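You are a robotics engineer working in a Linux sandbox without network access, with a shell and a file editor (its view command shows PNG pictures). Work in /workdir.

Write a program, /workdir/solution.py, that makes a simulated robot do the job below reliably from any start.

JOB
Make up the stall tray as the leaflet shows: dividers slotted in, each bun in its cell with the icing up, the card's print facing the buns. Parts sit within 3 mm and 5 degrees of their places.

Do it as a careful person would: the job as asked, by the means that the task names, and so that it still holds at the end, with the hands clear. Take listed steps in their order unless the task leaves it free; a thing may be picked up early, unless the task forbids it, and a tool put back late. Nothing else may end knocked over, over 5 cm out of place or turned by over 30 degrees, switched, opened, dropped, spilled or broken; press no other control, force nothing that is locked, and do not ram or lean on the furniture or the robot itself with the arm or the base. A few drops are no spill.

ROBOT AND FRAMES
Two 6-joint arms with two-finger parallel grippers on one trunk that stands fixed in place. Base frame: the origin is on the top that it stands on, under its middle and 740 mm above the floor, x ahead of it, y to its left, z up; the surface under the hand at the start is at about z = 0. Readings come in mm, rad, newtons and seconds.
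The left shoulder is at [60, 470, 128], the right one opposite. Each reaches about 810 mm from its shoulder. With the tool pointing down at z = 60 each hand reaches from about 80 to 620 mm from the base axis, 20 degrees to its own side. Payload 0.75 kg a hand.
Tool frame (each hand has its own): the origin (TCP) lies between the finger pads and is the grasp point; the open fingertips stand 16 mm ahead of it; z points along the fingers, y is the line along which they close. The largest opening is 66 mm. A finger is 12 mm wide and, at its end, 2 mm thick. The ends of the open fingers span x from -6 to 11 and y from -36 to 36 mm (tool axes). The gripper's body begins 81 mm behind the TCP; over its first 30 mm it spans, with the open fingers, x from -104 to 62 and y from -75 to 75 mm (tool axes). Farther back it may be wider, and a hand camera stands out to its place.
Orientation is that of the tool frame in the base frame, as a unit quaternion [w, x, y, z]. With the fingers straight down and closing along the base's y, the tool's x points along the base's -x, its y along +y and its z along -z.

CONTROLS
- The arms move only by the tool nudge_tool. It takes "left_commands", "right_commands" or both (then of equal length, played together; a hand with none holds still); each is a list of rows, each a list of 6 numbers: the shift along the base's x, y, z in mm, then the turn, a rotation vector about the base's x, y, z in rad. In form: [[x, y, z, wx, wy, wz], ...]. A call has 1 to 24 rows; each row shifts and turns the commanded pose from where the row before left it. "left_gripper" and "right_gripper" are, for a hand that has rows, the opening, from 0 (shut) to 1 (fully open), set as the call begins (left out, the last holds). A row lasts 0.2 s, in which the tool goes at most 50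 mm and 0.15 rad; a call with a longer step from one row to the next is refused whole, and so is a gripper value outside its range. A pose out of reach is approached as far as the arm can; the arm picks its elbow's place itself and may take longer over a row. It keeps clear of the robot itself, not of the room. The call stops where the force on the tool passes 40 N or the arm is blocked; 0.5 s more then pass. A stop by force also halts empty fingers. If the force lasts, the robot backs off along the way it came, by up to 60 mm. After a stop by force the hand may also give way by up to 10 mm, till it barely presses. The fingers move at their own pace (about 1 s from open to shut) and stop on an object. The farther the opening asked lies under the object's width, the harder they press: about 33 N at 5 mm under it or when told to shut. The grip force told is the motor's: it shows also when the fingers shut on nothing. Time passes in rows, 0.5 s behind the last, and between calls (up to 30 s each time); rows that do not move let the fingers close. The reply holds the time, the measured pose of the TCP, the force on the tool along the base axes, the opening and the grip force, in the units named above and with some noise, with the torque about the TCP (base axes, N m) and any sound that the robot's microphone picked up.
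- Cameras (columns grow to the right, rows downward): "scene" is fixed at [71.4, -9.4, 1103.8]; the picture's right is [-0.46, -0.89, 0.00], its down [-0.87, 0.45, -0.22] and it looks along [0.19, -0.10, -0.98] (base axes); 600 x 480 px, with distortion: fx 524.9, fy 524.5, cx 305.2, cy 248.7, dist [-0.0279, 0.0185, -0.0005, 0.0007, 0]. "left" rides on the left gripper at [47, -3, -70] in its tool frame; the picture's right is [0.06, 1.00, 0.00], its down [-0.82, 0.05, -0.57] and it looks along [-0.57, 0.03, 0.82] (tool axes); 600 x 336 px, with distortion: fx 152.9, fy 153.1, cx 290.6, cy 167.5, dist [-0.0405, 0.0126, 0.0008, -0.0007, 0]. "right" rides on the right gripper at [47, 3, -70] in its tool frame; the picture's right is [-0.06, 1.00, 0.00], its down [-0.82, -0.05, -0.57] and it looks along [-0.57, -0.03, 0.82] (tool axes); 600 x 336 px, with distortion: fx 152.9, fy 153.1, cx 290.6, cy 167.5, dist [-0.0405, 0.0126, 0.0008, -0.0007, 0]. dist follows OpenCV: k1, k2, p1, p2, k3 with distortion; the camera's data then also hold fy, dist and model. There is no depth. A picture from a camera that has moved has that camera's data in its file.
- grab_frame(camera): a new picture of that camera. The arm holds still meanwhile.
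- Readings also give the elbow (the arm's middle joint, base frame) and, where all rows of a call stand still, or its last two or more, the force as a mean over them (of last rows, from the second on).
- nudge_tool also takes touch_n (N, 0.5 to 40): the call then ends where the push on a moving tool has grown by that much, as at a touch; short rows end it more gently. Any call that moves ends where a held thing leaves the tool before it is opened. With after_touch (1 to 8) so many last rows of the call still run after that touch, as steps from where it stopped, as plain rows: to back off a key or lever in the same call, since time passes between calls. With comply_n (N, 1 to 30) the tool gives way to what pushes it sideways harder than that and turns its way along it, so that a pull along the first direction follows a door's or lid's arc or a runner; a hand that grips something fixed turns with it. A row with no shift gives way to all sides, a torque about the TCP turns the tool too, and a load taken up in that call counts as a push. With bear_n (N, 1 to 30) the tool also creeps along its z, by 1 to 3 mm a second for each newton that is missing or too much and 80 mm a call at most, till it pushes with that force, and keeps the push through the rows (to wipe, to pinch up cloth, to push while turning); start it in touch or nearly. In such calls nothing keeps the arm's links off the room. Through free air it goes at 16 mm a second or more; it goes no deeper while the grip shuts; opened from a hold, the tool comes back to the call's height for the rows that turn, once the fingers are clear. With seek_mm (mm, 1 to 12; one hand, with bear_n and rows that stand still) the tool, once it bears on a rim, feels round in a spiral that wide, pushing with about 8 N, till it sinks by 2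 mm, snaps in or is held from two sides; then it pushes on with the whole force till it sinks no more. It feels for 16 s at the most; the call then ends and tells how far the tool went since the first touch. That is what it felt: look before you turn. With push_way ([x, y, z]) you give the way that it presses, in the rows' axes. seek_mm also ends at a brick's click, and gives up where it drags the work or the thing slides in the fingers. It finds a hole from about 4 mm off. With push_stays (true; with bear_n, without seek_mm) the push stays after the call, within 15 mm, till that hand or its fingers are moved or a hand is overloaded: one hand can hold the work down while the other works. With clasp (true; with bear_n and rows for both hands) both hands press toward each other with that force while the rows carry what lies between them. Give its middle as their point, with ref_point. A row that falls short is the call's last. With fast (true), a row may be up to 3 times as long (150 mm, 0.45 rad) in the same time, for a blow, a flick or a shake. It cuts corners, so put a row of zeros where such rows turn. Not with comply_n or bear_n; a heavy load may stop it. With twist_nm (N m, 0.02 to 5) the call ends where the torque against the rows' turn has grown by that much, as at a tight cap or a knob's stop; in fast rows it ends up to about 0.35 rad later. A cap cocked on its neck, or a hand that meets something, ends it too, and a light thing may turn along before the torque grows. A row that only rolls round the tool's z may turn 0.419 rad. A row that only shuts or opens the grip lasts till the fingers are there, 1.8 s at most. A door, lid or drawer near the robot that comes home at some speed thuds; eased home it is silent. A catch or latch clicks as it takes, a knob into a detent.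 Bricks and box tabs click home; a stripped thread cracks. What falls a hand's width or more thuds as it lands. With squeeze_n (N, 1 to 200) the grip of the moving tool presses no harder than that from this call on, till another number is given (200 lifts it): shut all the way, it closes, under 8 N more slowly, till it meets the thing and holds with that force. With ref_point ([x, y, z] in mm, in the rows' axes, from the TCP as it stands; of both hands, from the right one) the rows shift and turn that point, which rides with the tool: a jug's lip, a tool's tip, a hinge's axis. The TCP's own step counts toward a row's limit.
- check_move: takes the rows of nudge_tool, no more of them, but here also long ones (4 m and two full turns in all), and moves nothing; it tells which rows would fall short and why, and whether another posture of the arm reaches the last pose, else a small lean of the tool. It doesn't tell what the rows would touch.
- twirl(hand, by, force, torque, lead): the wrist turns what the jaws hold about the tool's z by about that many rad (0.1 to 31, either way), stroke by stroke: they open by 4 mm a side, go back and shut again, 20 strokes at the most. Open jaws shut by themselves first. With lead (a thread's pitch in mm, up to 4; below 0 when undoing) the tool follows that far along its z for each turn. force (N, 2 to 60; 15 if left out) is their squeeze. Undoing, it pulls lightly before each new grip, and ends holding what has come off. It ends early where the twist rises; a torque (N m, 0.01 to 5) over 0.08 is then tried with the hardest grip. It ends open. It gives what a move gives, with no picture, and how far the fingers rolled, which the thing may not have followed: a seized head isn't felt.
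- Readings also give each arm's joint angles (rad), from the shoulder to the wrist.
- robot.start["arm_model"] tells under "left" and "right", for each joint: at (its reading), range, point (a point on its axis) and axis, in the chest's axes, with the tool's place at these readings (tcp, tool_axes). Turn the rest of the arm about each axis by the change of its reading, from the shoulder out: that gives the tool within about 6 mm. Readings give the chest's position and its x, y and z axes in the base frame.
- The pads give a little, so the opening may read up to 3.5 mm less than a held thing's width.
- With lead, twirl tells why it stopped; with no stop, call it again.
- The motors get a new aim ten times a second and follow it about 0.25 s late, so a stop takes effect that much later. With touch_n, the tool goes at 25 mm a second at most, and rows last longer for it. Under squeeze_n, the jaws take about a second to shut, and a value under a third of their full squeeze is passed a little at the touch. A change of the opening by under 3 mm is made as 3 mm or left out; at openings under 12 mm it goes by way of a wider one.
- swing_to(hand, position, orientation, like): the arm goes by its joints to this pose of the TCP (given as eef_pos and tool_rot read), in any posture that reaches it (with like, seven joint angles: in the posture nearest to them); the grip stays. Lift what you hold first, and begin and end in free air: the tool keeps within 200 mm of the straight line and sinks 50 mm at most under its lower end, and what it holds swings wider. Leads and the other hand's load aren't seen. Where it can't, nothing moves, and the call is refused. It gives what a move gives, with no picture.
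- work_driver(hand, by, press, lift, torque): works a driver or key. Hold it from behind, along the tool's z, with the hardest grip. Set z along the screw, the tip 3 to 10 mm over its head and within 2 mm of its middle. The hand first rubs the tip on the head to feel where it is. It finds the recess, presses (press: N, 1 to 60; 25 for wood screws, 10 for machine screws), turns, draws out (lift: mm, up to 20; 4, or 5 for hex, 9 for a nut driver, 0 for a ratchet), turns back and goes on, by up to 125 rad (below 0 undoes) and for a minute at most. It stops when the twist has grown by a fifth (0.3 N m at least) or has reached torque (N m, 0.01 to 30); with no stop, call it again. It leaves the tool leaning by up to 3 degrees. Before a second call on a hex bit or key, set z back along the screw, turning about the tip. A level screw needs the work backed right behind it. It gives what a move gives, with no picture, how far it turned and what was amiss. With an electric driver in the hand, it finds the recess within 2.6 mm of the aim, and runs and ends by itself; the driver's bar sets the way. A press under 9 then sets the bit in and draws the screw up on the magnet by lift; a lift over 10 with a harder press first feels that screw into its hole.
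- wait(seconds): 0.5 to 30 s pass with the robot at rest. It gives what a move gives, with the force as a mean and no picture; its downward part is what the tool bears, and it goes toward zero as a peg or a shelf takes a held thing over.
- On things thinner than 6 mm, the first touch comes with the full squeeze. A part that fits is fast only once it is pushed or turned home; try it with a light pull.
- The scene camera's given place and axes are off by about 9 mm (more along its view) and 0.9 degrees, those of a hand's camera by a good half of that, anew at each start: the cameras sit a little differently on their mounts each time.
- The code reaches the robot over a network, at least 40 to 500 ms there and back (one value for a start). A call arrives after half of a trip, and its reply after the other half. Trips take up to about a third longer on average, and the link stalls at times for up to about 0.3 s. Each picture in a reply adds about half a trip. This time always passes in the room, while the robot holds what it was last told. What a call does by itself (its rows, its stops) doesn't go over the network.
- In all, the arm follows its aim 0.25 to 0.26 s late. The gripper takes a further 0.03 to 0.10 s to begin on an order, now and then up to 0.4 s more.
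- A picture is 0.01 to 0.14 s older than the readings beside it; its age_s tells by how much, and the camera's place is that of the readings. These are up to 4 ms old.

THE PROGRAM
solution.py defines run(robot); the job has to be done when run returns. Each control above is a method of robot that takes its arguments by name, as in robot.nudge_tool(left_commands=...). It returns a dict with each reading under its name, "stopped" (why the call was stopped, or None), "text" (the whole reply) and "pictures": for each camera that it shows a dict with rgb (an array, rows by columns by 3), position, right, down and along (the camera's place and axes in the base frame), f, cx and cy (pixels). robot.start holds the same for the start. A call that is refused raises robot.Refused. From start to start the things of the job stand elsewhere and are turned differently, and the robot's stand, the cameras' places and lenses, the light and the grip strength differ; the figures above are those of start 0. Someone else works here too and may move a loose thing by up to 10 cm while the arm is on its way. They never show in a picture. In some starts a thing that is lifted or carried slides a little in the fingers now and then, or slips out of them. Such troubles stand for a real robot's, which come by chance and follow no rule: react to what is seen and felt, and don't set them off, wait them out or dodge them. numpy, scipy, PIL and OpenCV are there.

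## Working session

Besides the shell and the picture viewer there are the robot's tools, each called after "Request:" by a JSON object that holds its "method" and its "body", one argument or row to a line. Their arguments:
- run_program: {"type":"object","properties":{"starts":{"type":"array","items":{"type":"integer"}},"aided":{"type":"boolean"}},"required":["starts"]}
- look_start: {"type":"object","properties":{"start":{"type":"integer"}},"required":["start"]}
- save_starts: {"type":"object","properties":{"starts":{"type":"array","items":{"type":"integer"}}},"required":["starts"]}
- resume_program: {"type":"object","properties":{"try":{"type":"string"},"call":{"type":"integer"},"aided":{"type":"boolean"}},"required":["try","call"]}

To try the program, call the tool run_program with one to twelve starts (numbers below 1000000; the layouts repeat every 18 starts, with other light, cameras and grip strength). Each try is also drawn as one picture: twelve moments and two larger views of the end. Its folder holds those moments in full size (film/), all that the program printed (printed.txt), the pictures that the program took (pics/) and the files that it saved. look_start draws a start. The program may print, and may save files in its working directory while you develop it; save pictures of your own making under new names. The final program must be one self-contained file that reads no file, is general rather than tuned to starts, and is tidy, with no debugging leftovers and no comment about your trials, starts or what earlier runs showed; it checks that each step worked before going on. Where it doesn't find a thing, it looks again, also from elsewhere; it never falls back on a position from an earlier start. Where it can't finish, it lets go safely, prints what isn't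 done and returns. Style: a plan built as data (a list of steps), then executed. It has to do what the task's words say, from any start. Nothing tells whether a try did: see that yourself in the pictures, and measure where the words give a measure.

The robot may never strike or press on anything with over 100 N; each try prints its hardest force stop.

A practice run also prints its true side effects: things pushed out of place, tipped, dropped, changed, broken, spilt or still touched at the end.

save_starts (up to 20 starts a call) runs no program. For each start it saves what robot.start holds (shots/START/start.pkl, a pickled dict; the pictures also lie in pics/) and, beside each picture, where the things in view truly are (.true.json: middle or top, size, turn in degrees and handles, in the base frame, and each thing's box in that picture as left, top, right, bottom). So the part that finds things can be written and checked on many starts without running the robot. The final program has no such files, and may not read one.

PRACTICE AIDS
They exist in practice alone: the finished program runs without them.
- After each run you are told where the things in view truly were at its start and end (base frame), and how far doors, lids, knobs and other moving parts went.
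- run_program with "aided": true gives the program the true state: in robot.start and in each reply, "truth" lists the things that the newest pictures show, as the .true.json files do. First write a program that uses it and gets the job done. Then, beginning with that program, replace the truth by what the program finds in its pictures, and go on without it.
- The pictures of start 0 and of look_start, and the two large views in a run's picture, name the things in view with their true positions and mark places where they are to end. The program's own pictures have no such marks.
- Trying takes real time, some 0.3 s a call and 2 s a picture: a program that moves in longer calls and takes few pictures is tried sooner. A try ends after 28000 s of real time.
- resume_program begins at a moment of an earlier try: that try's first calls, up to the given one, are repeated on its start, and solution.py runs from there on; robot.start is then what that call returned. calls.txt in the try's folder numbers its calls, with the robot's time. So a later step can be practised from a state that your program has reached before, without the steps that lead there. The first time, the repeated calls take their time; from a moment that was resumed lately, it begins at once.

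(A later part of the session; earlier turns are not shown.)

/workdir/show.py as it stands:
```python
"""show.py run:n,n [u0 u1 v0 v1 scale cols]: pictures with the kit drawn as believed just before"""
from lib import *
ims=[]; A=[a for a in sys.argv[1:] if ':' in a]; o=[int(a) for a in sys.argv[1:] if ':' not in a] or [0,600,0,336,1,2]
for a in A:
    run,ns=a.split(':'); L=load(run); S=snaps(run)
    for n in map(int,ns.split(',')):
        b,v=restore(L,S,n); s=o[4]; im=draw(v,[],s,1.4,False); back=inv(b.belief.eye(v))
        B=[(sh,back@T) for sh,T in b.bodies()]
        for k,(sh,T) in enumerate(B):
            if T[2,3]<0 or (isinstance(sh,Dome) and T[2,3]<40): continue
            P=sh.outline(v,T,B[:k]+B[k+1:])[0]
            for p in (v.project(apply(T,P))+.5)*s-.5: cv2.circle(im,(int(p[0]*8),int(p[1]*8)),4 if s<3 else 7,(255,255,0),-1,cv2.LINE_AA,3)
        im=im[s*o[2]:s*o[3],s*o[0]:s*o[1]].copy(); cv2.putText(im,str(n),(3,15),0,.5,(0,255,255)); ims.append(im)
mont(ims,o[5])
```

Request:
{"method": "run_program", "body": {
  "starts": [0,17,1,2],
  "aided": true
}}

```text
start 0: the program ran to its end; ended at 324 s after 126 calls; force stops 0; side effects: none; picture: runs/015_start0/film.png
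truly, at the start (base frame, mm): wooden stall tray middle [308.0, 5.0, 14.0], turned -4.0 degrees; long divider middle [413.0, 321.0, 17.0], turned 6.0 degrees; short divider middle [347.0, 274.0, 17.0], turned 6.0 degrees; short divider middle [351.0, 234.0, 17.0], turned 6.0 degrees; short divider middle [355.0, 194.0, 17.0], turned 6.0 degrees; stall card middle [510.0, 250.0, 41.0], turned 6.0 degrees; strawberry bun middle [320.0, -454.0, 19.0], turned -5.0 degrees; vanilla bun middle [328.0, -542.0, 19.0], turned 99.0 degrees; pandan bun middle [106.0, -192.0, 19.0], turned -151.0 degrees; chocolate bun middle [482.0, -165.0, 19.0], turned -102.0 degrees; pandan bun middle [395.0, -303.0, 19.0], turned -165.0 degrees; chocolate bun middle [270.0, -321.0, 19.0], turned 11.0 degrees; strawberry bun middle [331.0, -171.0, 19.0], turned -109.0 degrees; vanilla bun middle [521.0, -341.0, 19.0], turned -104.0 degrees; divider stand middle [419.0, 261.0, 12.0], turned -84.0 degrees; leaflet middle [639.0, -80.0, 133.0], turned -90.0 degrees
truly, at the end (base frame, mm): wooden stall tray middle [303.0, 3.0, 14.0], turned -5.0 degrees; long divider middle [302.0, -6.0, 17.0], turned 175.0 degrees; short divider middle [347.0, 274.0, 17.0], turned 5.0 degrees; short divider middle [351.0, 234.0, 17.0], turned 5.0 degrees; short divider middle [323.0, 29.0, 31.0], turned 36.0 degrees; stall card middle [510.0, 249.0, 41.0], turned 5.0 degrees; strawberry bun middle [320.0, -454.0, 19.0], turned -5.0 degrees; vanilla bun middle [328.0, -542.0, 19.0], turned 99.0 degrees; pandan bun middle [106.0, -192.0, 19.0], turned -151.0 degrees; chocolate bun middle [482.0, -165.0, 19.0], turned -102.0 degrees; pandan bun middle [395.0, -303.0, 19.0], turned -165.0 degrees; chocolate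 bun middle [270.0, -321.0, 19.0], turned 11.0 degrees; strawberry bun middle [331.0, -171.0, 19.0], turned -109.0 degrees; vanilla bun middle [521.0, -341.0, 19.0], turned -104.0 degrees; rod guide middle [300.0, 470.0, 8.0], turned -90.0 degrees; thumb nut middle [235.0, 555.0, 11.0], turned -90.0 degrees
DROP 52 short divider from [311.  77. 131.] tray [ -4.  71. 131.] stand [-131. -177.  131.] -> ([325.0, 40.0, 31.0], 36.0, 90) open 0.0
step 2: let go on purpose @ 52
step 2: the short divider is not where it was @ 64
step 2: the short divider is not where it was @ 85
step 2: the fingers did not shut on the short divider @ 98
step 2: the fingers did not shut on the short divider @ 111
step 2: no grip takes the short divider to its place @ 117
step 2: no grip takes the short divider to its place @ 120
GAVE UP step 2 did not work
JUDGE False lo1.1 sh97.5/90 sh42.2/90 sh66.5/90 ca263.3 st249.8 va451.6 pa322.0 ch198.9 pa182.1 ch253.1 st127.2 va312.5
stopped: step 2 did not work @ 123
JUDGE False lo1.1 sh97.5/90 sh42.2/90 sh66.5/90 ca263.3 st249.8 va451.6 pa322.0 ch198.9 pa182.1 ch253.1 st127.2 va312.5
not done: short divider (step 2), short divider (step 3), short divider (step 4), card (step 5), strawberry bun (step 6), vanilla bun (step 7), pandan bun (step 8), chocolate bun (step 9), pandan bun (step 10), chocolate bun (step 11), strawberry bun (step 12), vanilla bun (step 13)
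calls 126 robot time 324.1 real 356 cpu 65

start 17: the program ran to its end; ended at 1032 s after 349 calls; force stops 0; side effects: none; picture: runs/015_start17/film.png
truly, at the start (base frame, mm): wooden stall tray middle [385.0, 13.0, 14.0], turned -89.0 degrees; long divider middle [400.0, 386.0, 17.0], turned -2.0 degrees; short divider middle [329.0, 348.0, 17.0], turned -2.0 degrees; short divider middle [327.0, 308.0, 17.0], turned -2.0 degrees; short divider middle [326.0, 268.0, 17.0], turned -2.0 degrees; stall card middle [487.0, 303.0, 41.0], turned -2.0 degrees; strawberry bun middle [267.0, -337.0, 19.0], turned -30.0 degrees; vanilla bun middle [470.0, -334.0, 19.0], turned -83.0 degrees; pandan bun middle [472.0, -201.0, 19.0], turned 116.0 degrees; chocolate bun middle [365.0, -358.0, 19.0], turned 81.0 degrees; pandan bun middle [570.0, -373.0, 19.0], turned -37.0 degrees; chocolate bun middle [419.0, -472.0, 19.0], turned -105.0 degrees; strawberry bun middle [389.0, -207.0, 19.0], turned 173.0 degrees; vanilla bun middle [252.0, -464.0, 19.0], turned -2.0 degrees; leaflet middle [629.0, -59.0, 133.0], turned -88.0 degrees; divider stand middle [398.0, 326.0, 12.0], turned -92.0 degrees
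truly, at the end (base frame, mm): wooden stall tray middle [390.0, 14.0, 14.0], turned -90.0 degrees; long divider middle [216.0, -101.0, 3.0], turned 59.0 degrees; short divider middle [336.0, 328.0, 17.0], turned 0.0 degrees; short divider middle [234.0, -41.0, 7.0], turned -39.0 degrees; short divider middle [337.0, 254.0, 16.0], turned -4.0 degrees; stall card middle [496.0, 286.0, 41.0], turned -1.0 degrees; strawberry bun middle [267.0, -337.0, 19.0], turned -30.0 degrees; vanilla bun middle [470.0, -334.0, 19.0], turned -83.0 degrees; pandan bun middle [472.0, -201.0, 19.0], turned 116.0 degrees; chocolate bun middle [365.0, -358.0, 19.0], turned 81.0 degrees; pandan bun middle [570.0, -373.0, 19.0], turned -37.0 degrees; chocolate bun middle [419.0, -472.0, 19.0], turned -105.0 degrees; strawberry bun middle [389.0, -207.0, 19.0], turned 173.0 degrees; vanilla bun middle [252.0, -464.0, 19.0], turned -2.0 degrees; rod guide middle [300.0, 520.0, 8.0], turned -90.0 degrees; nozzle middle [450.0, 590.0, 34.0], turned -90.0 degrees
DROP 26 long divider from [380.   9.  75.] tray [ 1. -0. 75.] stand [ -10. -315.   75.] -> ([377.0, 13.0, 17.0], 91.0, 0) open 0.0
step 1: let go on purpose @ 26
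DROP 91 short divider from [332. 264.  40.] tray [-253.  -48.   40.] stand [-68. -62.  40.] -> ([326.0, 276.0, 16.0], 1.0, 90) open 0.0
step 2: let go on purpose @ 91
step 2: the fingers did not shut on the short divider @ 108
step 2: the fingers did not shut on the short divider @ 120
step 2: the short divider is not where it was @ 128
step 2: the short divider does not go into its slots @ 177
step 3: the short divider is not where it was @ 213
step 3: the short divider is not where it was @ 240
step 3: the fingers did not shut on the short divider @ 252
DROP 269 short divider from [388. -25.  77.] tray [36.  3. 77.] stand [ -19. -328.   77.] -> ([382.0, 87.0, 17.0], 0.0, 0) open 0.0
step 3: let go on purpose @ 269
step 3: the short divider has slipped in the fingers @ 308
step 3: the short divider has slipped in the fingers @ 328
step 3: the fingers did not shut on the short divider @ 341
GAVE UP step 3 did not work
JUDGE False lo202.4/90 sh173.9/90 sh158.2/90 sh149.3/90 ca273.7 st330.3 va387.6 pa187.1 ch269.3 pa346.8 ch408.5 st190.0 va270.2
stopped: step 3 did not work @ 346
JUDGE False lo202.4/90 sh173.9/90 sh158.2/90 sh149.3/90 ca273.7 st330.3 va387.6 pa187.1 ch269.3 pa346.8 ch408.5 st190.0 va270.2
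not done: short divider (step 3), short divider (step 4), card (step 5), strawberry bun (step 6), vanilla bun (step 7), pandan bun (step 8), chocolate bun (step 9), pandan bun (step 10), chocolate bun (step 11), strawberry bun (step 12), vanilla bun (step 13)
calls 349 robot time 1030.7 real 1124 cpu 161

start 1: the program ran to its end; ended at 940 s after 287 calls; force stops 0; side effects: none; picture: runs/015_start1/film.png
truly, at the start (base frame, mm): wooden stall tray middle [355.0, 31.0, 14.0], turned 179.0 degrees; long divider middle [301.0, 312.0, 17.0], turned -10.0 degrees; short divider middle [225.0, 285.0, 17.0], turned -10.0 degrees; short divider middle [217.0, 246.0, 17.0], turned -10.0 degrees; short divider middle [210.0, 207.0, 17.0], turned -10.0 degrees; stall card middle [375.0, 218.0, 41.0], turned -10.0 degrees; strawberry bun middle [530.0, -394.0, 19.0], turned 35.0 degrees; vanilla bun middle [208.0, -442.0, 19.0], turned 59.0 degrees; pandan bun middle [391.0, -255.0, 19.0], turned 22.0 degrees; chocolate bun middle [142.0, -205.0, 19.0], turned -80.0 degrees; pandan bun middle [261.0, -228.0, 19.0], turned -125.0 degrees; chocolate bun middle [336.0, -476.0, 19.0], turned -106.0 degrees; strawberry bun middle [357.0, -162.0, 19.0], turned 101.0 degrees; vanilla bun middle [481.0, -301.0, 19.0], turned 95.0 degrees; divider stand middle [290.0, 253.0, 12.0], turned -100.0 degrees; leaflet middle [638.0, -32.0, 133.0], turned -89.0 degrees
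truly, at the end (base frame, mm): wooden stall tray middle [421.0, 76.0, 54.0], turned 98.0 degrees; long divider middle [429.0, 76.0, 57.0], turned -82.0 degrees; short divider middle [421.0, 100.0, 78.0], turned -156.0 degrees; short divider middle [429.0, 76.0, 57.0], turned -172.0 degrees; short divider middle [438.0, 7.0, 38.0], turned 8.0 degrees; strawberry bun middle [530.0, -394.0, 19.0], turned 35.0 degrees; vanilla bun middle [208.0, -442.0, 19.0], turned 59.0 degrees; pandan bun middle [391.0, -255.0, 19.0], turned 22.0 degrees; chocolate bun middle [142.0, -205.0, 19.0], turned -80.0 degrees; pandan bun middle [261.0, -228.0, 19.0], turned -125.0 degrees; chocolate bun middle [336.0, -476.0, 19.0], turned -106.0 degrees; strawberry bun middle [357.0, -162.0, 19.0], turned 101.0 degrees; vanilla bun middle [481.0, -301.0, 19.0], turned 95.0 degrees; rod guide middle [300.0, 470.0, 8.0], turned -90.0 degrees; piston middle [375.0, 475.0, 44.0], turned -90.0 degrees; thumb nut middle [235.0, 555.0, 11.0], turned -90.0 degrees
DROP 22 long divider from [299. 313.  39.] tray [  60. -272.   39.] stand [ 0. 60. 39.] -> ([301.0, 312.0, 17.0], -10.0, 0) open 0.0
step 1: let go on purpose @ 22
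DROP 65 short divider from [209. 207.  28.] tray [ 150. -164.   28.] stand [-70. -60.  28.] -> ([209.0, 206.0, 17.0], -10.0, 0) open 0.0
step 2: let go on purpose @ 65
step 2: the short divider has slipped in the fingers @ 82
DROP 160 short divider from [285.  42.  59.] tray [72. -0. 59.] stand [  34. -209.   59.] -> ([277.0, 40.0, 36.0], -101.0, 31) open 0.0
step 4: let go on purpose @ 160
step 4: the right arm was stopped: stopped in row 13 (right hand): the held thing left the tool; the commanded pose is now the measured one @ 191
step 4: the short divider is not where it was @ 229
step 4: the short divider is not where it was @ 244
step 4: the short divider is not where it was @ 253
step 4: the short divider is not where it was @ 262
step 4: the short divider is not where it was @ 279
GAVE UP step 4 did not work
JUDGE False lo40.0/15 sh21.1/15 sh40.0/15 sh77.9/107 ca? st137.2 va347.5 pa359.1 ch450.9 pa246.7 ch413.0 st298.0 va491.1
stopped: step 4 did not work @ 284
JUDGE False lo40.0/15 sh21.1/15 sh40.0/15 sh77.9/107 ca? st137.2 va347.5 pa359.1 ch450.9 pa246.7 ch413.0 st298.0 va491.1
not done: short divider (step 4), card (step 5), strawberry bun (step 6), vanilla bun (step 7), pandan bun (step 8), chocolate bun (step 9), pandan bun (step 10), chocolate bun (step 11), strawberry bun (step 12), vanilla bun (step 13)
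calls 287 robot time 939.8 real 1207 cpu 400

start 2: the program ran to its end; ended at 726 s after 262 calls; force stops 1, the hardest at 40 N; side effects: none; picture: runs/015_start2/film.png
truly, at the start (base frame, mm): wooden stall tray middle [330.0, 16.0, 14.0], turned -89.0 degrees; long divider middle [386.0, 347.0, 17.0], turned 3.0 degrees; short divider middle [319.0, 303.0, 17.0], turned 3.0 degrees; short divider middle [321.0, 263.0, 17.0], turned 3.0 degrees; short divider middle [323.0, 223.0, 17.0], turned 3.0 degrees; stall card middle [481.0, 272.0, 41.0], turned 3.0 degrees; strawberry bun middle [528.0, -371.0, 19.0], turned -138.0 degrees; vanilla bun middle [129.0, -38.0, 19.0], turned 132.0 degrees; pandan bun middle [243.0, -257.0, 19.0], turned 97.0 degrees; chocolate bun middle [385.0, -307.0, 19.0], turned 173.0 degrees; pandan bun middle [324.0, -415.0, 19.0], turned -66.0 degrees; chocolate bun middle [195.0, -384.0, 19.0], turned 77.0 degrees; strawberry bun middle [381.0, -221.0, 19.0], turned -154.0 degrees; vanilla bun middle [56.0, -170.0, 19.0], turned -135.0 degrees; leaflet middle [562.0, -45.0, 133.0], turned -89.0 degrees; divider stand middle [390.0, 287.0, 12.0], turned -87.0 degrees
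truly, at the end (base frame, mm): wooden stall tray middle [331.0, 11.0, 14.0], turned -90.0 degrees; long divider middle [489.0, -456.0, 11.0], turned -1.0 degrees; short divider middle [319.0, 302.0, 17.0], turned 3.0 degrees; short divider middle [312.0, 248.0, 16.0], turned -33.0 degrees; short divider middle [561.0, -457.0, 11.0], turned -91.0 degrees; stall card middle [481.0, 271.0, 41.0], turned 3.0 degrees; strawberry bun middle [528.0, -371.0, 19.0], turned -138.0 degrees; vanilla bun middle [129.0, -38.0, 19.0], turned 132.0 degrees; pandan bun middle [243.0, -257.0, 19.0], turned 97.0 degrees; chocolate bun middle [385.0, -307.0, 19.0], turned 173.0 degrees; pandan bun middle [324.0, -415.0, 19.0], turned -66.0 degrees; chocolate bun middle [195.0, -384.0, 19.0], turned 77.0 degrees; strawberry bun middle [381.0, -221.0, 19.0], turned -154.0 degrees; vanilla bun middle [56.0, -170.0, 19.0], turned -135.0 degrees; piston middle [325.0, 525.0, 44.0], turned -90.0 degrees; rod guide middle [250.0, 520.0, 8.0], turned -90.0 degrees
DROP 24 long divider from [337.  40. 163.] tray [-26.  16. 163.] stand [ -66. -243.  163.] -> ([341.0, 38.0, 29.0], 83.0, 5) open 0.0
step 1: let go on purpose @ 24
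step 1: the right arm does not reach there @ 40
DROP 92 short divider from [317.  85.  72.] tray [-72.  -0.  72.] stand [ -80. -198.   72.] -> ([320.0, 85.0, 30.0], 2.0, 8) open 0.0
step 2: let go on purpose @ 92
DROP 146 short divider from [314. 262. 118.] tray [-252.   -1.  118.] stand [-71. -20. 118.] -> ([312.0, 248.0, 16.0], -33.0, 90) open 0.0
step 3: let go on purpose @ 146
step 3: the right arm does not reach there @ 179
step 3: the right arm was stopped: stopped in row 9 (right hand): the force on the tool passed its limit at 40 N (the readings are from after the stop); the commanded pose is now the measured one @ 186
step 3: the short divider has slipped in the fingers @ 201
step 3: the tray is not where it was @ 216
step 3: the short divider has slipped in the fingers @ 231
step 3: the short divider has slipped in the fingers @ 246
GAVE UP step 3 did not work
JUDGE False lo495.7 sh165.4/90 sh237.3/90 sh309.2/90 ca270.5 st340.8 va245.3 pa259.5 ch211.7 pa378.6 ch367.4 st217.5 va168.8
stopped: step 3 did not work @ 259
JUDGE False lo495.7 sh165.4/90 sh237.3/90 sh309.2/90 ca270.5 st340.8 va245.3 pa259.5 ch211.7 pa378.6 ch367.4 st217.5 va168.8
not done: short divider (step 3), short divider (step 4), card (step 5), strawberry bun (step 6), vanilla bun (step 7), pandan bun (step 8), chocolate bun (step 9), pandan bun (step 10), chocolate bun (step 11), strawberry bun (step 12), vanilla bun (step 13)
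calls 262 robot time 725.2 real 873 cpu 121
```

```bash
cd /workdir && awk '/== step 2/,0' runs/015_start0/diag.txt | sed 's/  */ /g' | cut -c1-210 | head -60; python3 show.py 015_start0:58,62,64,93,95,108 0 600 0 336 1 3
```

```text
== step 2 short divider stand t 96.1 call 38
 38 plan left +-30/+10 None left +-30/+10
 41 spot short divider stand 0.83 [-2.04 -0. -0.01 0. -0.01 -0.01]
 43 spot short divider stand 0.82 [-1.14 -0.04 0.07 0.01 -0.01 -0.04]
 46 took left open 4.2 slip [ 0.48 -0. 0.24 -0. -0.24 0. ]
 !! call 49 None ["left joints allow a turn about the tool's z of: [5.061, -1.047]", 'heard: thud']
DROP 52 short divider from [311. 77. 131.] tray [ -4. 71. 131.] stand [-131. -177. 131.] -> ([325.0, 40.0, 31.0], 36.0, 90) open 0.0
step 2: let go on purpose @ 52
 59 spot short divider lost 0.31 [ -0.12 -14.89 2.18 0.75 -0. 0.01]
 59 fallen short divider lost 0.00 [ 657.25 -689.02 11. ] yaw 116 up 1.00 []
 59 fallen short divider lost 0.52 [367.69 -54.91 29.86] yaw 175 up 0.06 []
 59 fallen short divider lost 0.49 [336.36 -52.03 30.03] yaw 175 up 0.07 []
 61 spot short divider lost 0.11 [-3.63 -1.15 -0.72 0.06 -0.06 -0.01]
 61 fallen short divider lost 0.73 [237.57 -53.13 30.9 ] yaw 175 up 0.17 []
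 61 fallen short divider lost 0.24 [344.45 50.42 30.33] yaw 34 up 0.02 [([325.0, 40.0, 31.0], 36.0, 90)]
 61 fallen short divider lost 0.70 [299.86 -58.15 31.23] yaw 175 up 0.17 []
 == 61 stock short divider table [238.53 -42.34 28.98]
 64 fallen short divider table 0.32 [247.79 -67.95 8.42] yaw 175 up -0.02 []
step 2: the short divider is not where it was @ 64
 71 spot short divider lost 0.19 [ 0.36 2.76 2.79 -0.37 -0.04 0.06]
 71 fallen short divider lost 0.00 [242.1 622.39 2.29] yaw 87 up -0.00 []
 71 fallen short divider lost 0.00 [242.53 649.15 2.57] yaw 88 up -0.00 []
 71 fallen short divider lost 0.00 [242.39 602.03 3.26] yaw 91 up -0.00 []
 73 spot short divider lost 0.28 [ 0.45 3.53 3.23 -0.3 -0.38 0.57]
 73 fallen short divider lost 0.00 [241.4 620.06 2.72] yaw 89 up 0.01 []
 73 fallen short divider lost 0.00 [241.61 640.03 1.98] yaw 89 up -0.00 []
 73 fallen short divider lost 0.00 [336.28 30.87 38.46] yaw 36 up 1.00 [([325.0, 40.0, 31.0], 36.0, 90)]
 75 spot short divider lost 0.00 [ 0. 0. -0. -0. -0. -0.]
 75 fallen short divider lost 0.00 [343.29 40.02 30.22] yaw 55 up -0.01 [([325.0, 40.0, 31.0], 36.0, 90)]
 75 fallen short divider lost 0.00 [362.12 61.94 30.53] yaw 52 up 0.00 []
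 75 fallen short divider lost 0.00 [393.22 75.3 31.09] yaw 173 up 0.02 []
 77 spot short divider lost 0.29 [ 1.02 3.86 3.76 -0.19 -0.06 0.12]
 77 fallen short divider lost 0.43 [347.86 37.73 38.79] yaw 36 up 1.00 [([325.0, 40.0, 31.0], 36.0, 90)]
 77 fallen short divider lost 0.36 [366.8 52.5 36.01] yaw 31 up 0.97 []
 77 fallen short divider lost 0.34 [331.01 36.25 30.44] yaw 35 up -0.05 [([325.0, 40.0, 31.0], 36.0, 90)]
 79 spot short divider lost 0.12 [-0. 0.31 0.21 -0.11 0.01 -0.01]
 79 fallen short divider lost 0.00 [247.34 602.83 11.2 ] yaw 88 up 1.00 []
 79 fallen short divider lost 0.00 [246.09 578.14 11.23] yaw 88 up 1.00 []
 79 fallen short divider lost 0.00 [316.91 530.16 10.69] yaw 90 up 1.00 []
 81 spot short divider lost 0.67 [-1.19 9.71 13.38 1.21 -0.33 -0.36]
 81 fallen short divider lost 0.00 [315.56 540.63 1.48] yaw 87 up 0.00 []
 81 fallen short divider lost 0.00 [314.85 539.92 10.73] yaw 94 up 1.00 []
 81 fallen short divider lost 0.81 [341.59 84.38 28.76] yaw -3 up -0.10 []
 == 81 stock short divider table [340.99 73.46 29.88]
 85 fallen short divider table 0.55 [341.12 86.02 39.09] yaw -5 up 0.99 []
step 2: the short divider is not where it was @ 85
 == 91 stock short divider table [341.23 87.19 28.15]
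 91 plan left +-30/+10 None left +-30/+10
 93 fallen short divider table 0.64 [330.58 80.23 38.68] yaw -5 up 1.00 []
 95 fallen short divider table 0.63 [330.45 82.34 38.81] yaw -5 up 1.00 []
step 2: the fingers did not shut on the short divider @ 98
 == 103 stock short divider table [330.46 82.26 27.81]
 103 plan left -+60/+0 None left -+60/+0
 106 fallen short divider table 0.53 [325.54 82.94 38.95] yaw -5 up 1.00 []
 108 fallen short divider table 0.63 [302.66 85.16 17.62] yaw -5 up 1.00 []
step 2: the fingers did not shut on the short divider @ 111
 == 117 stock short divider table [302.69 85.35 6.62]
step 2: no grip takes the short divider to its place @ 117
 == 120 stock short divider table [302.69 85.35 6.62]
step 2: no grip takes the short divider to its place @ 120Traceback (most recent call last):
  File "/workdir/show.py", line 7, in <module>
    b,v=restore(L,S,n); s=o[4]; im=draw(v,[],s,1.4,False); back=inv(b.belief.eye(v))
        ~~~~~~~^^^^^^^
  File "/workdir/lib.py", line 44, in restore
    b=(cls or Worker)(Dummy(L[0][2])); s=S[n]; b.belief.x,b.belief.P,b.found,b.leaflets=s['x'].copy(),s['P'].copy(),set(s['found']),list(s['leaflets'])
                                         ~^^^
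KeyError: 58
```

View /workdir/runs/015_start0/film.png

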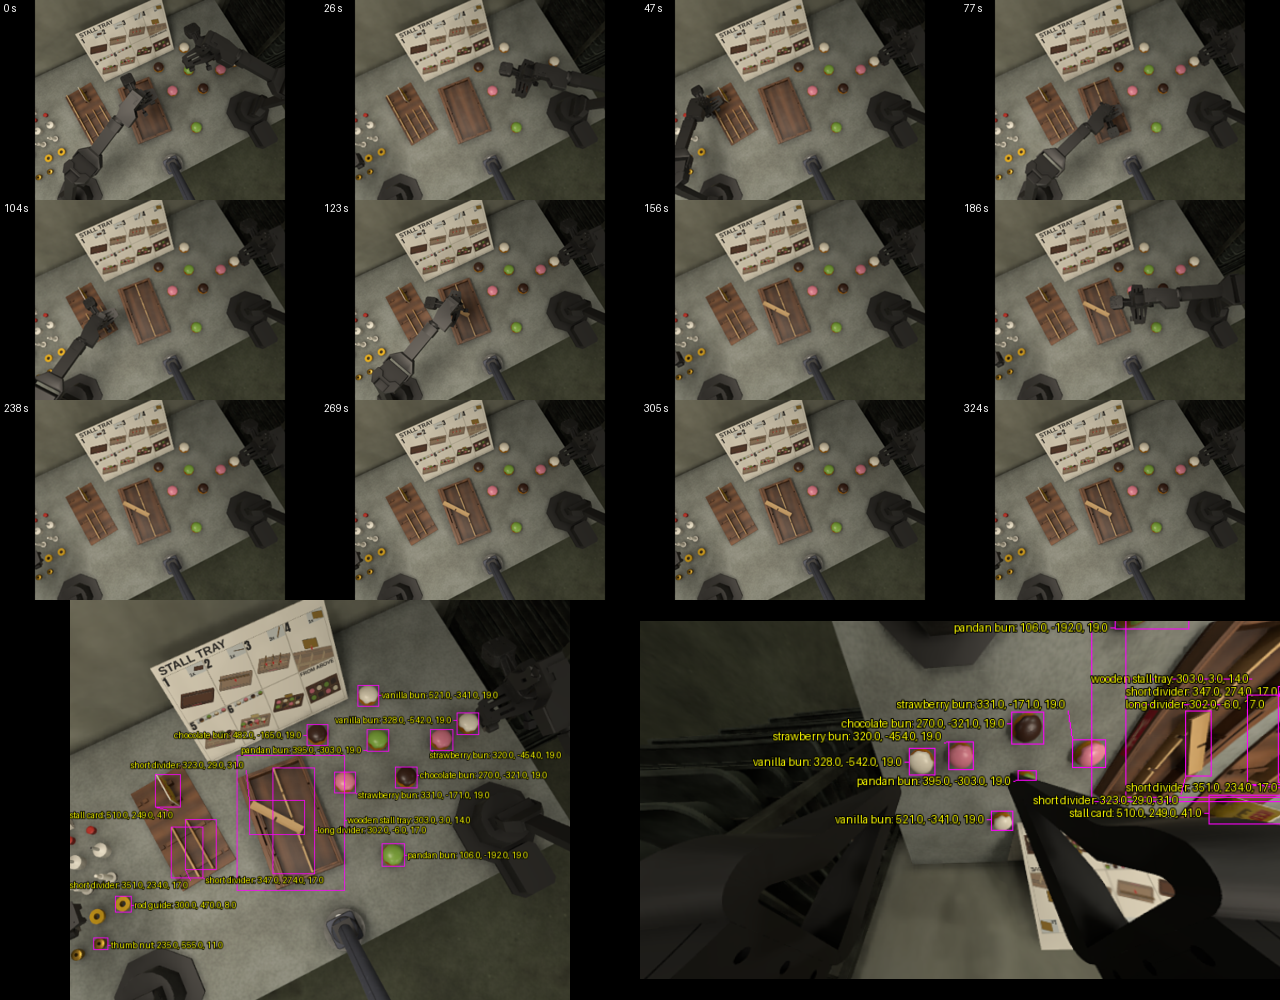

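```bash
cd /workdir && f(){ sed 's/  */ /g' runs/$1/diag.txt | grep -v " slide \| seen \| settle \|lost 0\.[0-4]" | cut -c1-170; }; f 015_start17 | awk '/^DROP/,0' | head -110
```

```text
DROP 26 long divider from [380. 9. 75.] tray [ 1. -0. 75.] stand [ -10. -315. 75.] -> ([377.0, 13.0, 17.0], 91.0, 0) open 0.0
step 1: let go on purpose @ 26
 33 fallen long divider lost 0.59 [379.55 9.47 17.64] yaw 90 up 1.00 [([377.0, 13.0, 17.0], 91.0, 0)]
 33 fallen long divider lost 0.59 [379.99 -12.41 17.25] yaw 90 up 1.00 []
 == 33 stock long divider table [379.75 9.44 6.65]
 33 plan right +-40/+0 None right +-40/+0
 36 fallen long divider table 0.80 [381.08 2.94 28.02] yaw 90 up 1.00 [([377.0, 13.0, 17.0], 91.0, 0)]
 38 fallen long divider table 0.76 [381.06 3.1 28.45] yaw 90 up 0.99 [([377.0, 13.0, 17.0], 91.0, 0)]
 41 took right open 3.8 slip [ 0.1 0. 1.63 0. -0.06 -0. ]
 47 stood [ 1.21 3.16 0. 0.67 -0.27 -0.09] tip z 18.462867388979063
 50 regrip right at [218.09 4.88] open 4.2 slip [-1.56 0. -2.37 0. 0.31 -0. ]
 59 stage 0 [-2.7 -0.6 -0.4 24.6 39. ] -> [-3. 0.8 1.2 15.1 31.1]
 62 stage 0 [-2.2 0.9 0.2 26. 38.9] -> [-3.4 -1.3 -0.4 14.9 31.1]
 65 stage 1 [-4.6 -1.5 -0.7 15.3 30. ] -> [ 0.5 -0.5 0.8 13.3 16.6]
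 68 stage 1 [-2.7 -0.7 0.5 9.1 22. ] -> [-0.5 -1. -0.5 14.4 19.5]
 71 stage 1 [-1.8 -0.4 -0.8 13.2 21.3] -> [-0.2 -1. -0.3 13.7 18.3]
 73 stage 2 [-1. -1.2 -0.3 14.5 18.5] -> [-2.1 -0.8 -1. -0.8 -0.6]
 78 spot long divider lost 0.60 [-0.85 -0.13 0.58 0.1 0.21 -0.14]
== step 2 short divider stand t 219.0 call 78
 78 plan left -+30/+10 None left -+30/+10
 82 spot short divider stand 0.67 [ 1.49 -0.23 -0.04 -0.22 -0.01 0.08]
 84 spot short divider stand 0.74 [ 0.09 0. 0.04 -0.01 0.01 -0.08]
DROP 91 short divider from [332. 264. 40.] tray [-253. -48. 40.] stand [-68. -62. 40.] -> ([326.0, 276.0, 16.0], 1.0, 90) open 0.0
step 2: let go on purpose @ 91
 99 spot short divider lost 0.50 [ 3.8 -9.37 3.75 1.43 0.19 1.21]
 101 fallen short divider lost 0.70 [323.66 295.3 8.49] yaw 0 up 0.01 [([327.0, 308.0, 17.0], -2.0, 0), ([326.0, 276.0, 16.0], 1.0, 90)]
 == 101 stock short divider table [323.57 306.3 8.42]
 103 fallen short divider table 0.65 [321.64 295.08 8.79] yaw 1 up 0.01 [([327.0, 308.0, 17.0], -2.0, 0), ([326.0, 276.0, 16.0], 1.0, 90)]
 105 fallen short divider table 0.66 [321.65 295.28 8.86] yaw 1 up 0.01 [([327.0, 308.0, 17.0], -2.0, 0), ([326.0, 276.0, 16.0], 1.0, 90)]
step 2: the fingers did not shut on the short divider @ 108
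 == 113 stock short divider table [321.52 306.28 8.7 ]
 115 fallen short divider table 0.40 [315.92 292.21 30.4 ] yaw -0 up -0.01 [([332.0, 280.0, 17.0], 0.0, 0)]
 117 fallen short divider table 0.44 [318.7 291.36 8.55] yaw 0 up -0.00 [([332.0, 280.0, 17.0], 0.0, 0)]
step 2: the fingers did not shut on the short divider @ 120
 == 125 stock short divider table [318.66 302.36 8.57]
 128 fallen short divider table 0.66 [326.53 286.96 16.8 ] yaw -1 up 1.00 [([336.0, 289.0, 17.0], 0.0, 0)]
step 2: the short divider is not where it was @ 128
 == 134 stock short divider table [326.53 287.15 5.8 ]
 134 plan left +-60/+10 None left +-60/+0
 136 fallen short divider table 0.78 [331.77 288.11 17.38] yaw -0 up 1.00 [([336.0, 289.0, 17.0], 0.0, 0)]
 138 fallen short divider table 0.63 [322.8 286.62 24.11] yaw -1 up 1.00 [([336.0, 289.0, 17.0], 0.0, 0)]
 141 took left open 3.8 slip [-0.76 0. -0.37 0. -0.01 -0. ]
 147 stood [-0.84 -0.27 0. -0.07 -0.15 0.07] tip z 13.650767175797128
 150 regrip left at [143.75 211.45] open 4.2 slip [ 0.47 0. -0.21 0. -0.12 0. ]
 160 stage 0 [-1.4 -0.3 0.2 25.7 39. ] -> [-4.1 -3.1 -2.8 20.3 36.6]
 163 stage 1 [-5.4 -2.2 -2.6 17.6 36.7] -> [ 1.3 -0.9 -0.3 16.5 19.5]
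 171 stage 0 [-2.2 0.4 0.6 25.2 38.8] -> [-2.5 -1.1 -1. 19.5 35.2]
 176 stage 0 [-2.9 -0.1 -0.2 24. 37.8] -> [-3.3 -0.9 -0.7 19.3 34.9]
step 2: the short divider does not go into its slots @ 177
 == 182 stock short divider left [395.3 469.09 151.73]
 182 plan left +-30/+10 None left +-30/+10
 187 stood [0.51 0.11 0. 0.03 0.1 0.03] tip z 15.043736259635551
 190 regrip left at [426.47 454.84] open 4.2 slip [-1.03 -0. -0.53 -0. -0.04 -0. ]
 200 stage 0 [-2.6 0.4 0.4 27.3 41.1] -> [-3. -0.1 -0.2 16.4 31. ]
 203 stage 1 [-2.3 -0.1 -0.5 15.8 31. ] -> [ 1.3 0.7 0.8 12.5 15.4]
 205 stage 2 [ 0.9 -0.2 0.2 12.9 15.4] -> [-2.4 -1.7 -2.1 3.2 3.8]
 210 spot short divider lost 0.62 [ 0.29 0.07 0.04 -0.12 0.75 -0.11]
== step 3 short divider stand t 593.7 call 210
 210 plan left -+30/+10 None left -+30/+10
 213 spot short divider stand 0.06 [-0.44 -2.61 0.59 0.32 0.05 0.38]
step 3: the short divider is not where it was @ 213
 225 fallen short divider lost 0.54 [338. 261.28 24.98] yaw 176 up 1.00 [([337.0, 254.0, 16.0], -4.0, 90)]
 231 fallen short divider lost 0.54 [333.99 243.44 8.84] yaw 178 up 0.12 [([337.0, 254.0, 16.0], -4.0, 90)]
 237 fallen short divider lost 0.79 [383.33 84.63 38.85] yaw -180 up 1.00 [([382.0, 87.0, 17.0], 0.0, 0)]
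 237 fallen short divider lost 0.54 [ 350.37 -123.32 31.2 ] yaw 0 up 0.10 []
 237 fallen short divider lost 0.84 [379.97 -20.85 38.25] yaw 89 up 0.93 []
 == 237 stock short divider table [383.9 -20.95 27.98]
 237 plan right +-30/+10 None right +-30/+10
 240 fallen short divider table 0.72 [385.89 -21.12 17.39] yaw 90 up 1.00 []
step 3: the short divider is not where it was @ 240
 == 245 stock short divider table [385.94 -21.1 6.39]
 245 plan left -+30/+10 None left -+30/+10
 247 fallen short divider table 0.79 [385.91 -22.25 18.09] yaw 89 up 1.00 []
 249 fallen short divider table 0.70 [383.5 -9.54 38.94] yaw 90 up 1.00 []
step 3: the fingers did not shut on the short divider @ 252
 == 257 stock short divider table [384.42 -9.52 27.98]
 257 plan left -+30/+10 None left -+30/+10
 259 fallen short divider table 0.61 [385.72 -24.3 17.66] yaw 89 up 1.00 []
 261 fallen short divider table 0.63 [385.87 -23.9 18.66] yaw 89 up 1.00 []
 264 took left open 4.2 slip [ 1.2 0. -0.33 0. -0.1 0. ]
DROP 269 short divider from [388. -25. 77.] tray [36. 3. 77.] stand [ -19. -328. 77.] -> ([382.0, 87.0, 17.0], 0.0, 0) open 0.0
step 3: let go on purpose @ 269
 288 fallen short divider lost 0.83 [383.59 -65.92 17.3 ] yaw 90 up 1.00 []
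 288 fallen short divider lost 0.66 [385.42 -70.55 38.39] yaw 90 up 1.00 []
 == 288 stock short divider table [383.6 -65.9 6.3]
 288 plan right +-30/+10 None right +-30/+10
 290 fallen short divider table 0.80 [384.38 -65.53 16.99] yaw 90 up 1.00 []
 292 fallen short divider table 0.76 [384.44 -67.09 17.28] yaw 90 up 1.00 []
 295 took right open 4.2 slip [ 0.54 -0. 0.03 -0. -0.17 0. ]
 300 stood [-0.1 -0.91 0. -0.04 0.09 0.22] tip z 13.507349749886995
 303 regrip right at [ 178.51 -106.75] open 4.2 slip [ 0.14 -0. 1.66 -0. -0.13 0. ]
step 3: the short divider has slipped in the fingers @ 308
 == 312 stock short divider right [ 350.21 -470.64 143.18]
 312 plan right +-60/+0 None right +-60/+0
 318 stood [ 0.18 2.13 0. 0.35 0.25 -0.03] tip z 13.473286709214975
 321 regrip right at [ 110.21 -243.56] open 4.2 slip [ 0.64 -0. 0.84 -0. 0.04 0. ]
step 3: the short divider has slipped in the fingers @ 328
 == 333 stock short divider right [ 382.7 -467.33 145.32]
 333 plan right +-30/+10 None right +-30/+10
 338 stood [ 0.98 2.39 0. 0.19 -0.18 0.1 ] tip z 13.764362048725836
step 3: the fingers did not shut on the short divider @ 341
GAVE UP step 3 did not work
JUDGE False lo202.4/90 sh173.9/90 sh158.2/90 sh149.3/90 ca273.7 st330.3 va387.6 pa187.1 ch269.3 pa346.8 ch408.5 st190.0 va270.2
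stopped: step 3 did not work @ 346
JUDGE False lo202.4/90 sh173.9/90 sh158.2/90 sh149.3/90 ca273.7 st330.3 va387.6 pa187.1 ch269.3 pa346.8 ch408.5 st190.0 va270.2
not done: short divider (step 3), short divider (step 4), card (step 5), strawberry bun (step 6), vanilla bun (step 7), pandan bun (step 8), chocolate bun (step 9), panda
calls 349 robot time 1030.7 real 1124 cpu 161
```

```bash
cd /workdir && f(){ sed 's/  */ /g' runs/$1/diag.txt | grep -v " slide \| seen \| settle \|lost 0\.[0-4]" | cut -c1-170; }; f 015_start1 | awk '/^DROP 160/,0' | head -50; echo; f 015_start2 | awk '/^DROP/,0' | head -90
```

```text
DROP 160 short divider from [285. 42. 59.] tray [72. -0. 59.] stand [ 34. -209. 59.] -> ([277.0, 40.0, 36.0], -101.0, 31) open 0.0
step 4: let go on purpose @ 160
 179 fallen short divider lost 0.59 [428.58 -8.85 29.88] yaw 179 up -0.01 []
 == 179 stock short divider table [428.86 2.14 29.96]
 183 fallen short divider table 0.44 [429.36 -18.46 30.13] yaw 180 up -0.00 []
 185 fallen short divider table 0.47 [430.04 -23.16 29.33] yaw 180 up 0.01 []
 188 took right open 11.9 slip [-0.06 -1.86 0. 0. 0. -0.01]
 !! call 190 stopped in row 13 (right hand): the held thing left the tool; the commanded pose is now the measured one ["right joints allow a turn about the tool's z of: [
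step 4: the right arm was stopped: stopped in row 13 (right hand): the held thing left the tool; the commanded pose is now the measured one @ 191
 208 fallen short divider lost 0.54 [494.25 73.1 30.64] yaw 101 up 0.02 []
 217 fallen short divider lost 0.51 [486.15 139.85 17.31] yaw 91 up 1.00 []
 217 fallen short divider lost 0.52 [470.91 172.27 37.43] yaw 102 up 0.96 []
 219 fallen short divider lost 0.54 [491.89 140.81 17.31] yaw 89 up 1.00 []
 227 fallen short divider lost 0.52 [453.19 125.14 29.42] yaw 103 up 0.99 []
 227 fallen short divider lost 0.51 [450.08 70.43 7.61] yaw 23 up 0.05 []
 227 fallen short divider lost 0.56 [448.01 147.87 31.9 ] yaw 103 up 0.98 []
 == 227 stock short divider table [447.9 150.12 21.13]
 227 plan left +-60/-10 None left +-60/-10
 229 fallen short divider table 0.40 [444.83 160.68 16.97] yaw 103 up 1.00 []
step 4: the short divider is not where it was @ 229
 236 fallen short divider lost 0.50 [468.5 163.33 32.36] yaw 87 up 0.98 []
 242 fallen short divider lost 0.60 [491.79 148.76 17.16] yaw 90 up 0.99 []
 242 fallen short divider lost 0.61 [490.53 46.5 16.87] yaw 90 up 1.00 []
 == 242 stock short divider table [491.29 46.64 5.9 ]
 242 plan left -+30/+10 None left -+30/+10
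 244 fallen short divider table 0.19 [488.09 53.24 32.09] yaw 90 up -0.02 []
step 4: the short divider is not where it was @ 244
 251 fallen short divider lost 0.59 [453.29 86.94 17.25] yaw 13 up 1.00 []
 == 251 stock short divider table [453.26 87. 6.25]
 251 plan left +-30/+10 None left +-30/+10
 253 fallen short divider table 0.25 [450.28 85.88 30.48] yaw 12 up -0.01 []
step 4: the short divider is not where it was @ 253
 260 fallen short divider lost 0.58 [473.09 187.29 17.3 ] yaw 93 up 1.00 []
 == 260 stock short divider table [473.69 187.3 6.32]
 260 plan left +-30/+10 None left +-30/+10
 262 fallen short divider table 0.14 [472.38 187.43 16.94] yaw 93 up 1.00 []
step 4: the short divider is not where it was @ 262
 277 fallen short divider lost 0.61 [471.34 38.81 39.01] yaw 90 up 1.00 []
 == 277 stock short divider table [471.9 38.88 28.03]
 277 plan left -+30/+10 None left -+30/+10
 279 fallen short divider table 0.28 [475.92 21.19 16.95] yaw 98 up 1.00 []
step 4: the short divider is not where it was @ 279
GAVE UP step 4 did not work
JUDGE False lo40.0/15 sh21.1/15 sh40.0/15 sh77.9/107 ca? st137.2 va347.5 pa359.1 ch450.9 pa246.7 ch413.0 st298.0 va491.1
stopped: step 4 did not work @ 284
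JUDGE False lo40.0/15 sh21.1/15 sh40.0/15 sh77.9/107 ca? st137.2 va347.5 pa359.1 ch450.9 pa246.7 ch413.0 st298.0 va491.1
not done: short divider (step 4), card (step 5), strawberry bun (step 6), vanilla bun (step 7), pandan bun (step 8), chocolate bun (step 9), pandan bun (step 10), chocola
calls 287 robot time 939.8 real 1207 cpu 400

DROP 24 long divider from [337. 40. 163.] tray [-26. 16. 163.] stand [ -66. -243. 163.] -> ([341.0, 38.0, 29.0], 83.0, 5) open 0.0
step 1: let go on purpose @ 24
 31 fallen long divider lost 0.56 [343.49 38.22 17.87] yaw 81 up 1.00 [([341.0, 38.0, 29.0], 83.0, 5)]
 == 31 stock long divider table [344.16 38.15 6.89]
 31 plan right +-40/+0 None right +-40/+0
 34 fallen long divider table 0.81 [334.42 40.84 29.72] yaw 83 up 1.00 [([341.0, 38.0, 29.0], 83.0, 5)]
 36 fallen long divider table 0.75 [334.04 40.95 29.77] yaw 83 up 1.00 [([341.0, 38.0, 29.0], 83.0, 5)]
 39 took right open 4.1 slip [-0.49 0. -1.35 0. 0.04 -0. ]
step 1: the right arm does not reach there @ 40
 == 44 stock long divider right [ 356.49 -470.51 165.43]
 44 plan right +-40/+0 None right +-40/+0
 50 stood [ 0.66 0.1 0. 0.02 -0.09 0.15] tip z 15.976164711923037
 53 regrip right at [ 390.24 -455. ] open 4.1 slip [-0.28 -0. -1.03 -0. 0.15 -0. ]
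 65 stage 0 [-2. -0.6 -0.2 26.3 40. ] -> [-2.7 -0.9 -1.2 13.3 27.5]
 68 stage 1 [-1.5 -0.8 -1.8 14.2 28.3] -> [ 2.2 1.1 0.4 13.5 17. ]
 70 stage 2 [ 0.4 -0. 0.1 12. 16. ] -> [-0.8 -0.7 -0.6 -1.3 0. ]
 75 spot long divider lost 0.77 [-0.47 -0.05 -0.9 0. 0.53 0.13]
== step 2 short divider stand t 201.2 call 75
 75 plan left -+30/+10 None left -+30/+10
 79 spot short divider stand 0.82 [ 0.13 -0.14 0.03 0. -0. -0.06]
 81 spot short divider stand 0.76 [ 0.16 0.05 0.01 0. -0.01 -0.07]
 84 took left open 4.1 slip [ 0.9 -0. 1.3 -0. 0.15 -0. ]
DROP 92 short divider from [317. 85. 72.] tray [-72. -0. 72.] stand [ -80. -198. 72.] -> ([320.0, 85.0, 30.0], 2.0, 8) open 0.0
step 2: let go on purpose @ 92
 100 fallen short divider lost 0.57 [320.62 91.15 39.34] yaw 178 up 1.00 [([320.0, 85.0, 30.0], 2.0, 8)]
 100 fallen short divider lost 0.54 [307.81 91.58 39.65] yaw 178 up 1.00 [([320.0, 85.0, 30.0], 2.0, 8)]
 == 100 stock short divider table [320.6 91.14 28.34]
 100 plan left +-30/+10 None left +-30/+10
 102 fallen short divider table 0.67 [319.68 85.34 39.28] yaw -178 up 1.00 [([320.0, 85.0, 30.0], 2.0, 8)]
 104 fallen short divider table 0.64 [324.33 85.07 30.22] yaw -178 up 0.99 [([320.0, 85.0, 30.0], 2.0, 8)]
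 107 took left open 4.1 slip [0.23 0. 2.57 0. 0.01 0. ]
 112 stood [ 1.5 -0.42 0. -0.22 0.01 0.27] tip z 10.7255957150549
 115 regrip left at [113.14 142.58] open 4.1 slip [-0.18 -0. 0.5 -0. 0.1 -0. ]
 124 stage 0 [-1.8 -0.1 -0.3 25.9 40. ] -> [-2.5 -0.3 0.2 15.6 30.6]
 127 stage 1 [-1.9 -0. 0.6 16.3 30. ] -> [ 1.1 -0.3 -0.1 10.5 13.2]
 129 stage 2 [ 0.3 1. 1. 11.9 14.3] -> [0.3 1.9 1.5 2.8 2.3]
 134 spot short divider lost 0.67 [ 0.24 -0.02 0.3 0.07 0.4 0.14]
== step 3 short divider stand t 352.2 call 134
 134 plan left -+30/+10 None left -+30/+10
 136 spot short divider stand 0.77 [-0.13 0.04 0.01 0.05 -0. -0.1 ]
 138 spot short divider stand 0.71 [ 0.04 -0.05 0.06 0. 0. -0.05]
 141 took left open 4.1 slip [-0.16 -0. 0.57 -0. -0.1 -0. ]
 !! call 143 None ["left joints allow a turn about the tool's z of: [0.524, -5.411]", 'heard: thud']
DROP 146 short divider from [314. 262. 118.] tray [-252. -1. 118.] stand [-71. -20. 118.] -> ([312.0, 248.0, 16.0], -33.0, 90) open 0.0
step 3: let go on purpose @ 146
 156 fallen short divider lost 0.52 [301.35 278.28 8.68] yaw 148 up -0.01 []
 160 fallen short divider lost 0.52 [294.83 245.62 24.85] yaw 148 up 1.00 [([312.0, 248.0, 16.0], -33.0, 90)]
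 160 fallen short divider lost 0.50 [278.61 255.78 24.39] yaw 149 up 0.99 []
 170 fallen short divider lost 0.71 [ 318.24 -124.92 31.37] yaw -179 up 0.11 []
 170 fallen short divider lost 0.69 [ 343. -124.34 31.4 ] yaw -179 up 0.11 []
 170 fallen short divider lost 0.81 [319.7 -10.43 39.16] yaw 91 up 0.99 []
 == 170 stock short divider table [321.09 -10.4 28.25]
 170 plan right +-30/+10 None right +-30/+10
 173 fallen short divider table 0.76 [321.57 7.23 17.37] yaw 91 up 1.00 []
 175 fallen short divider table 0.77 [321.85 7.53 16.76] yaw 91 up 1.00 []
 178 took right open 4.1 slip [ 0.69 -0. 2.81 -0. -0.44 0. ]
step 3: the right arm does not reach there @ 179
 == 183 stock short divider right [ 346.43 -469.75 127.75]
 183 plan right +-30/+10 None right +-30/+10
 !! call 185 stopped in row 9 (right hand): the force on the tool passed its limit at 40 N (the readings are from after the stop); the commanded pose is now the measured 
step 3: the right arm was stopped: stopped in row 9 (right hand): the force on the tool passed its limit at 40 N (the readings are from after the stop); the commanded pos
 == 190 stock short divider right [ 347.67 -471.01 127.06]
 190 plan right +-30/+10 None right +-30/+10
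 195 stood [ 0.61 -0.09 0. -0.02 -0.24 -0.12] tip z 12.426563061601193
 198 regrip right at [ 496.42 -453.96] open 4.1 slip [-1.61 -0. 0.17 -0. 0.15 0. ]
step 3: the short divider has slipped in the fingers @ 201
 == 205 stock short divider right [ 340.22 -470.95 123.45]
 205 plan right +-30/+10 None right +-30/+10
 210 stood [ 1.81 -0.11 0. -0.1 -0.19 0.18] tip z 12.935033291106738
 213 regrip right at [ 424.92 -453.9 ] open 4.1 slip [0.45 0. 2.19 0. 0.08 0. ]
step 3: the tray is not where it was @ 216
 == 220 stock short divider right [ 349.33 -470.86 126.7 ]
 220 plan right +-30/+10 None right +-30/+10
 225 stood [-0.99 -0.72 0. 0.17 0.25 -0.23] tip z 10.923910809496178
 228 regrip right at [ 495.48 -454.48] open 4.1 slip [ 1.75 0. 0.34 0. -0.37 0. ]
step 3: the short divider has slipped in the fingers @ 231
 == 235 stock short divider right [ 346.5 -468.87 121.91]
 235 plan right +-60/+0 None right +-60/+0
 240 stood [ 0.44 0.31 0. 0.12 -0.11 -0.24] tip z 14.51264542349984
 243 regrip right at [ 425.32 -454.38] open 4.1 slip [-0.09 0. 0.51 0. 0.02 -0. ]
step 3: the short divider has slipped in the fingers @ 246
GAVE UP step 3 did not work
 254 stood [-0.49 0.11 0. 0.21 0.1 -0.16] tip z 14.800437132891396
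JUDGE False lo495.7 sh165.4/90 sh237.3/90 sh309.2/90 ca270.5 st340.8 va245.3 pa259.5 ch211.7 pa378.6 ch367.4 st217.5 va168.8
stopped: step 3 did not work @ 259
JUDGE False lo495.7 sh165.4/90 sh237.3/90 sh309.2/90 ca270.5 st340.8 va245.3 pa259.5 ch211.7 pa378.6 ch367.4 st217.5 va168.8
not done: short divider (step 3), short divider (step 4), card (step 5), strawberry bun (step 6), vanilla bun (step 7), pandan bun (step 8), chocolate bun (step 9), panda
calls 262 robot time 725.2 real 873 cpu 121
```

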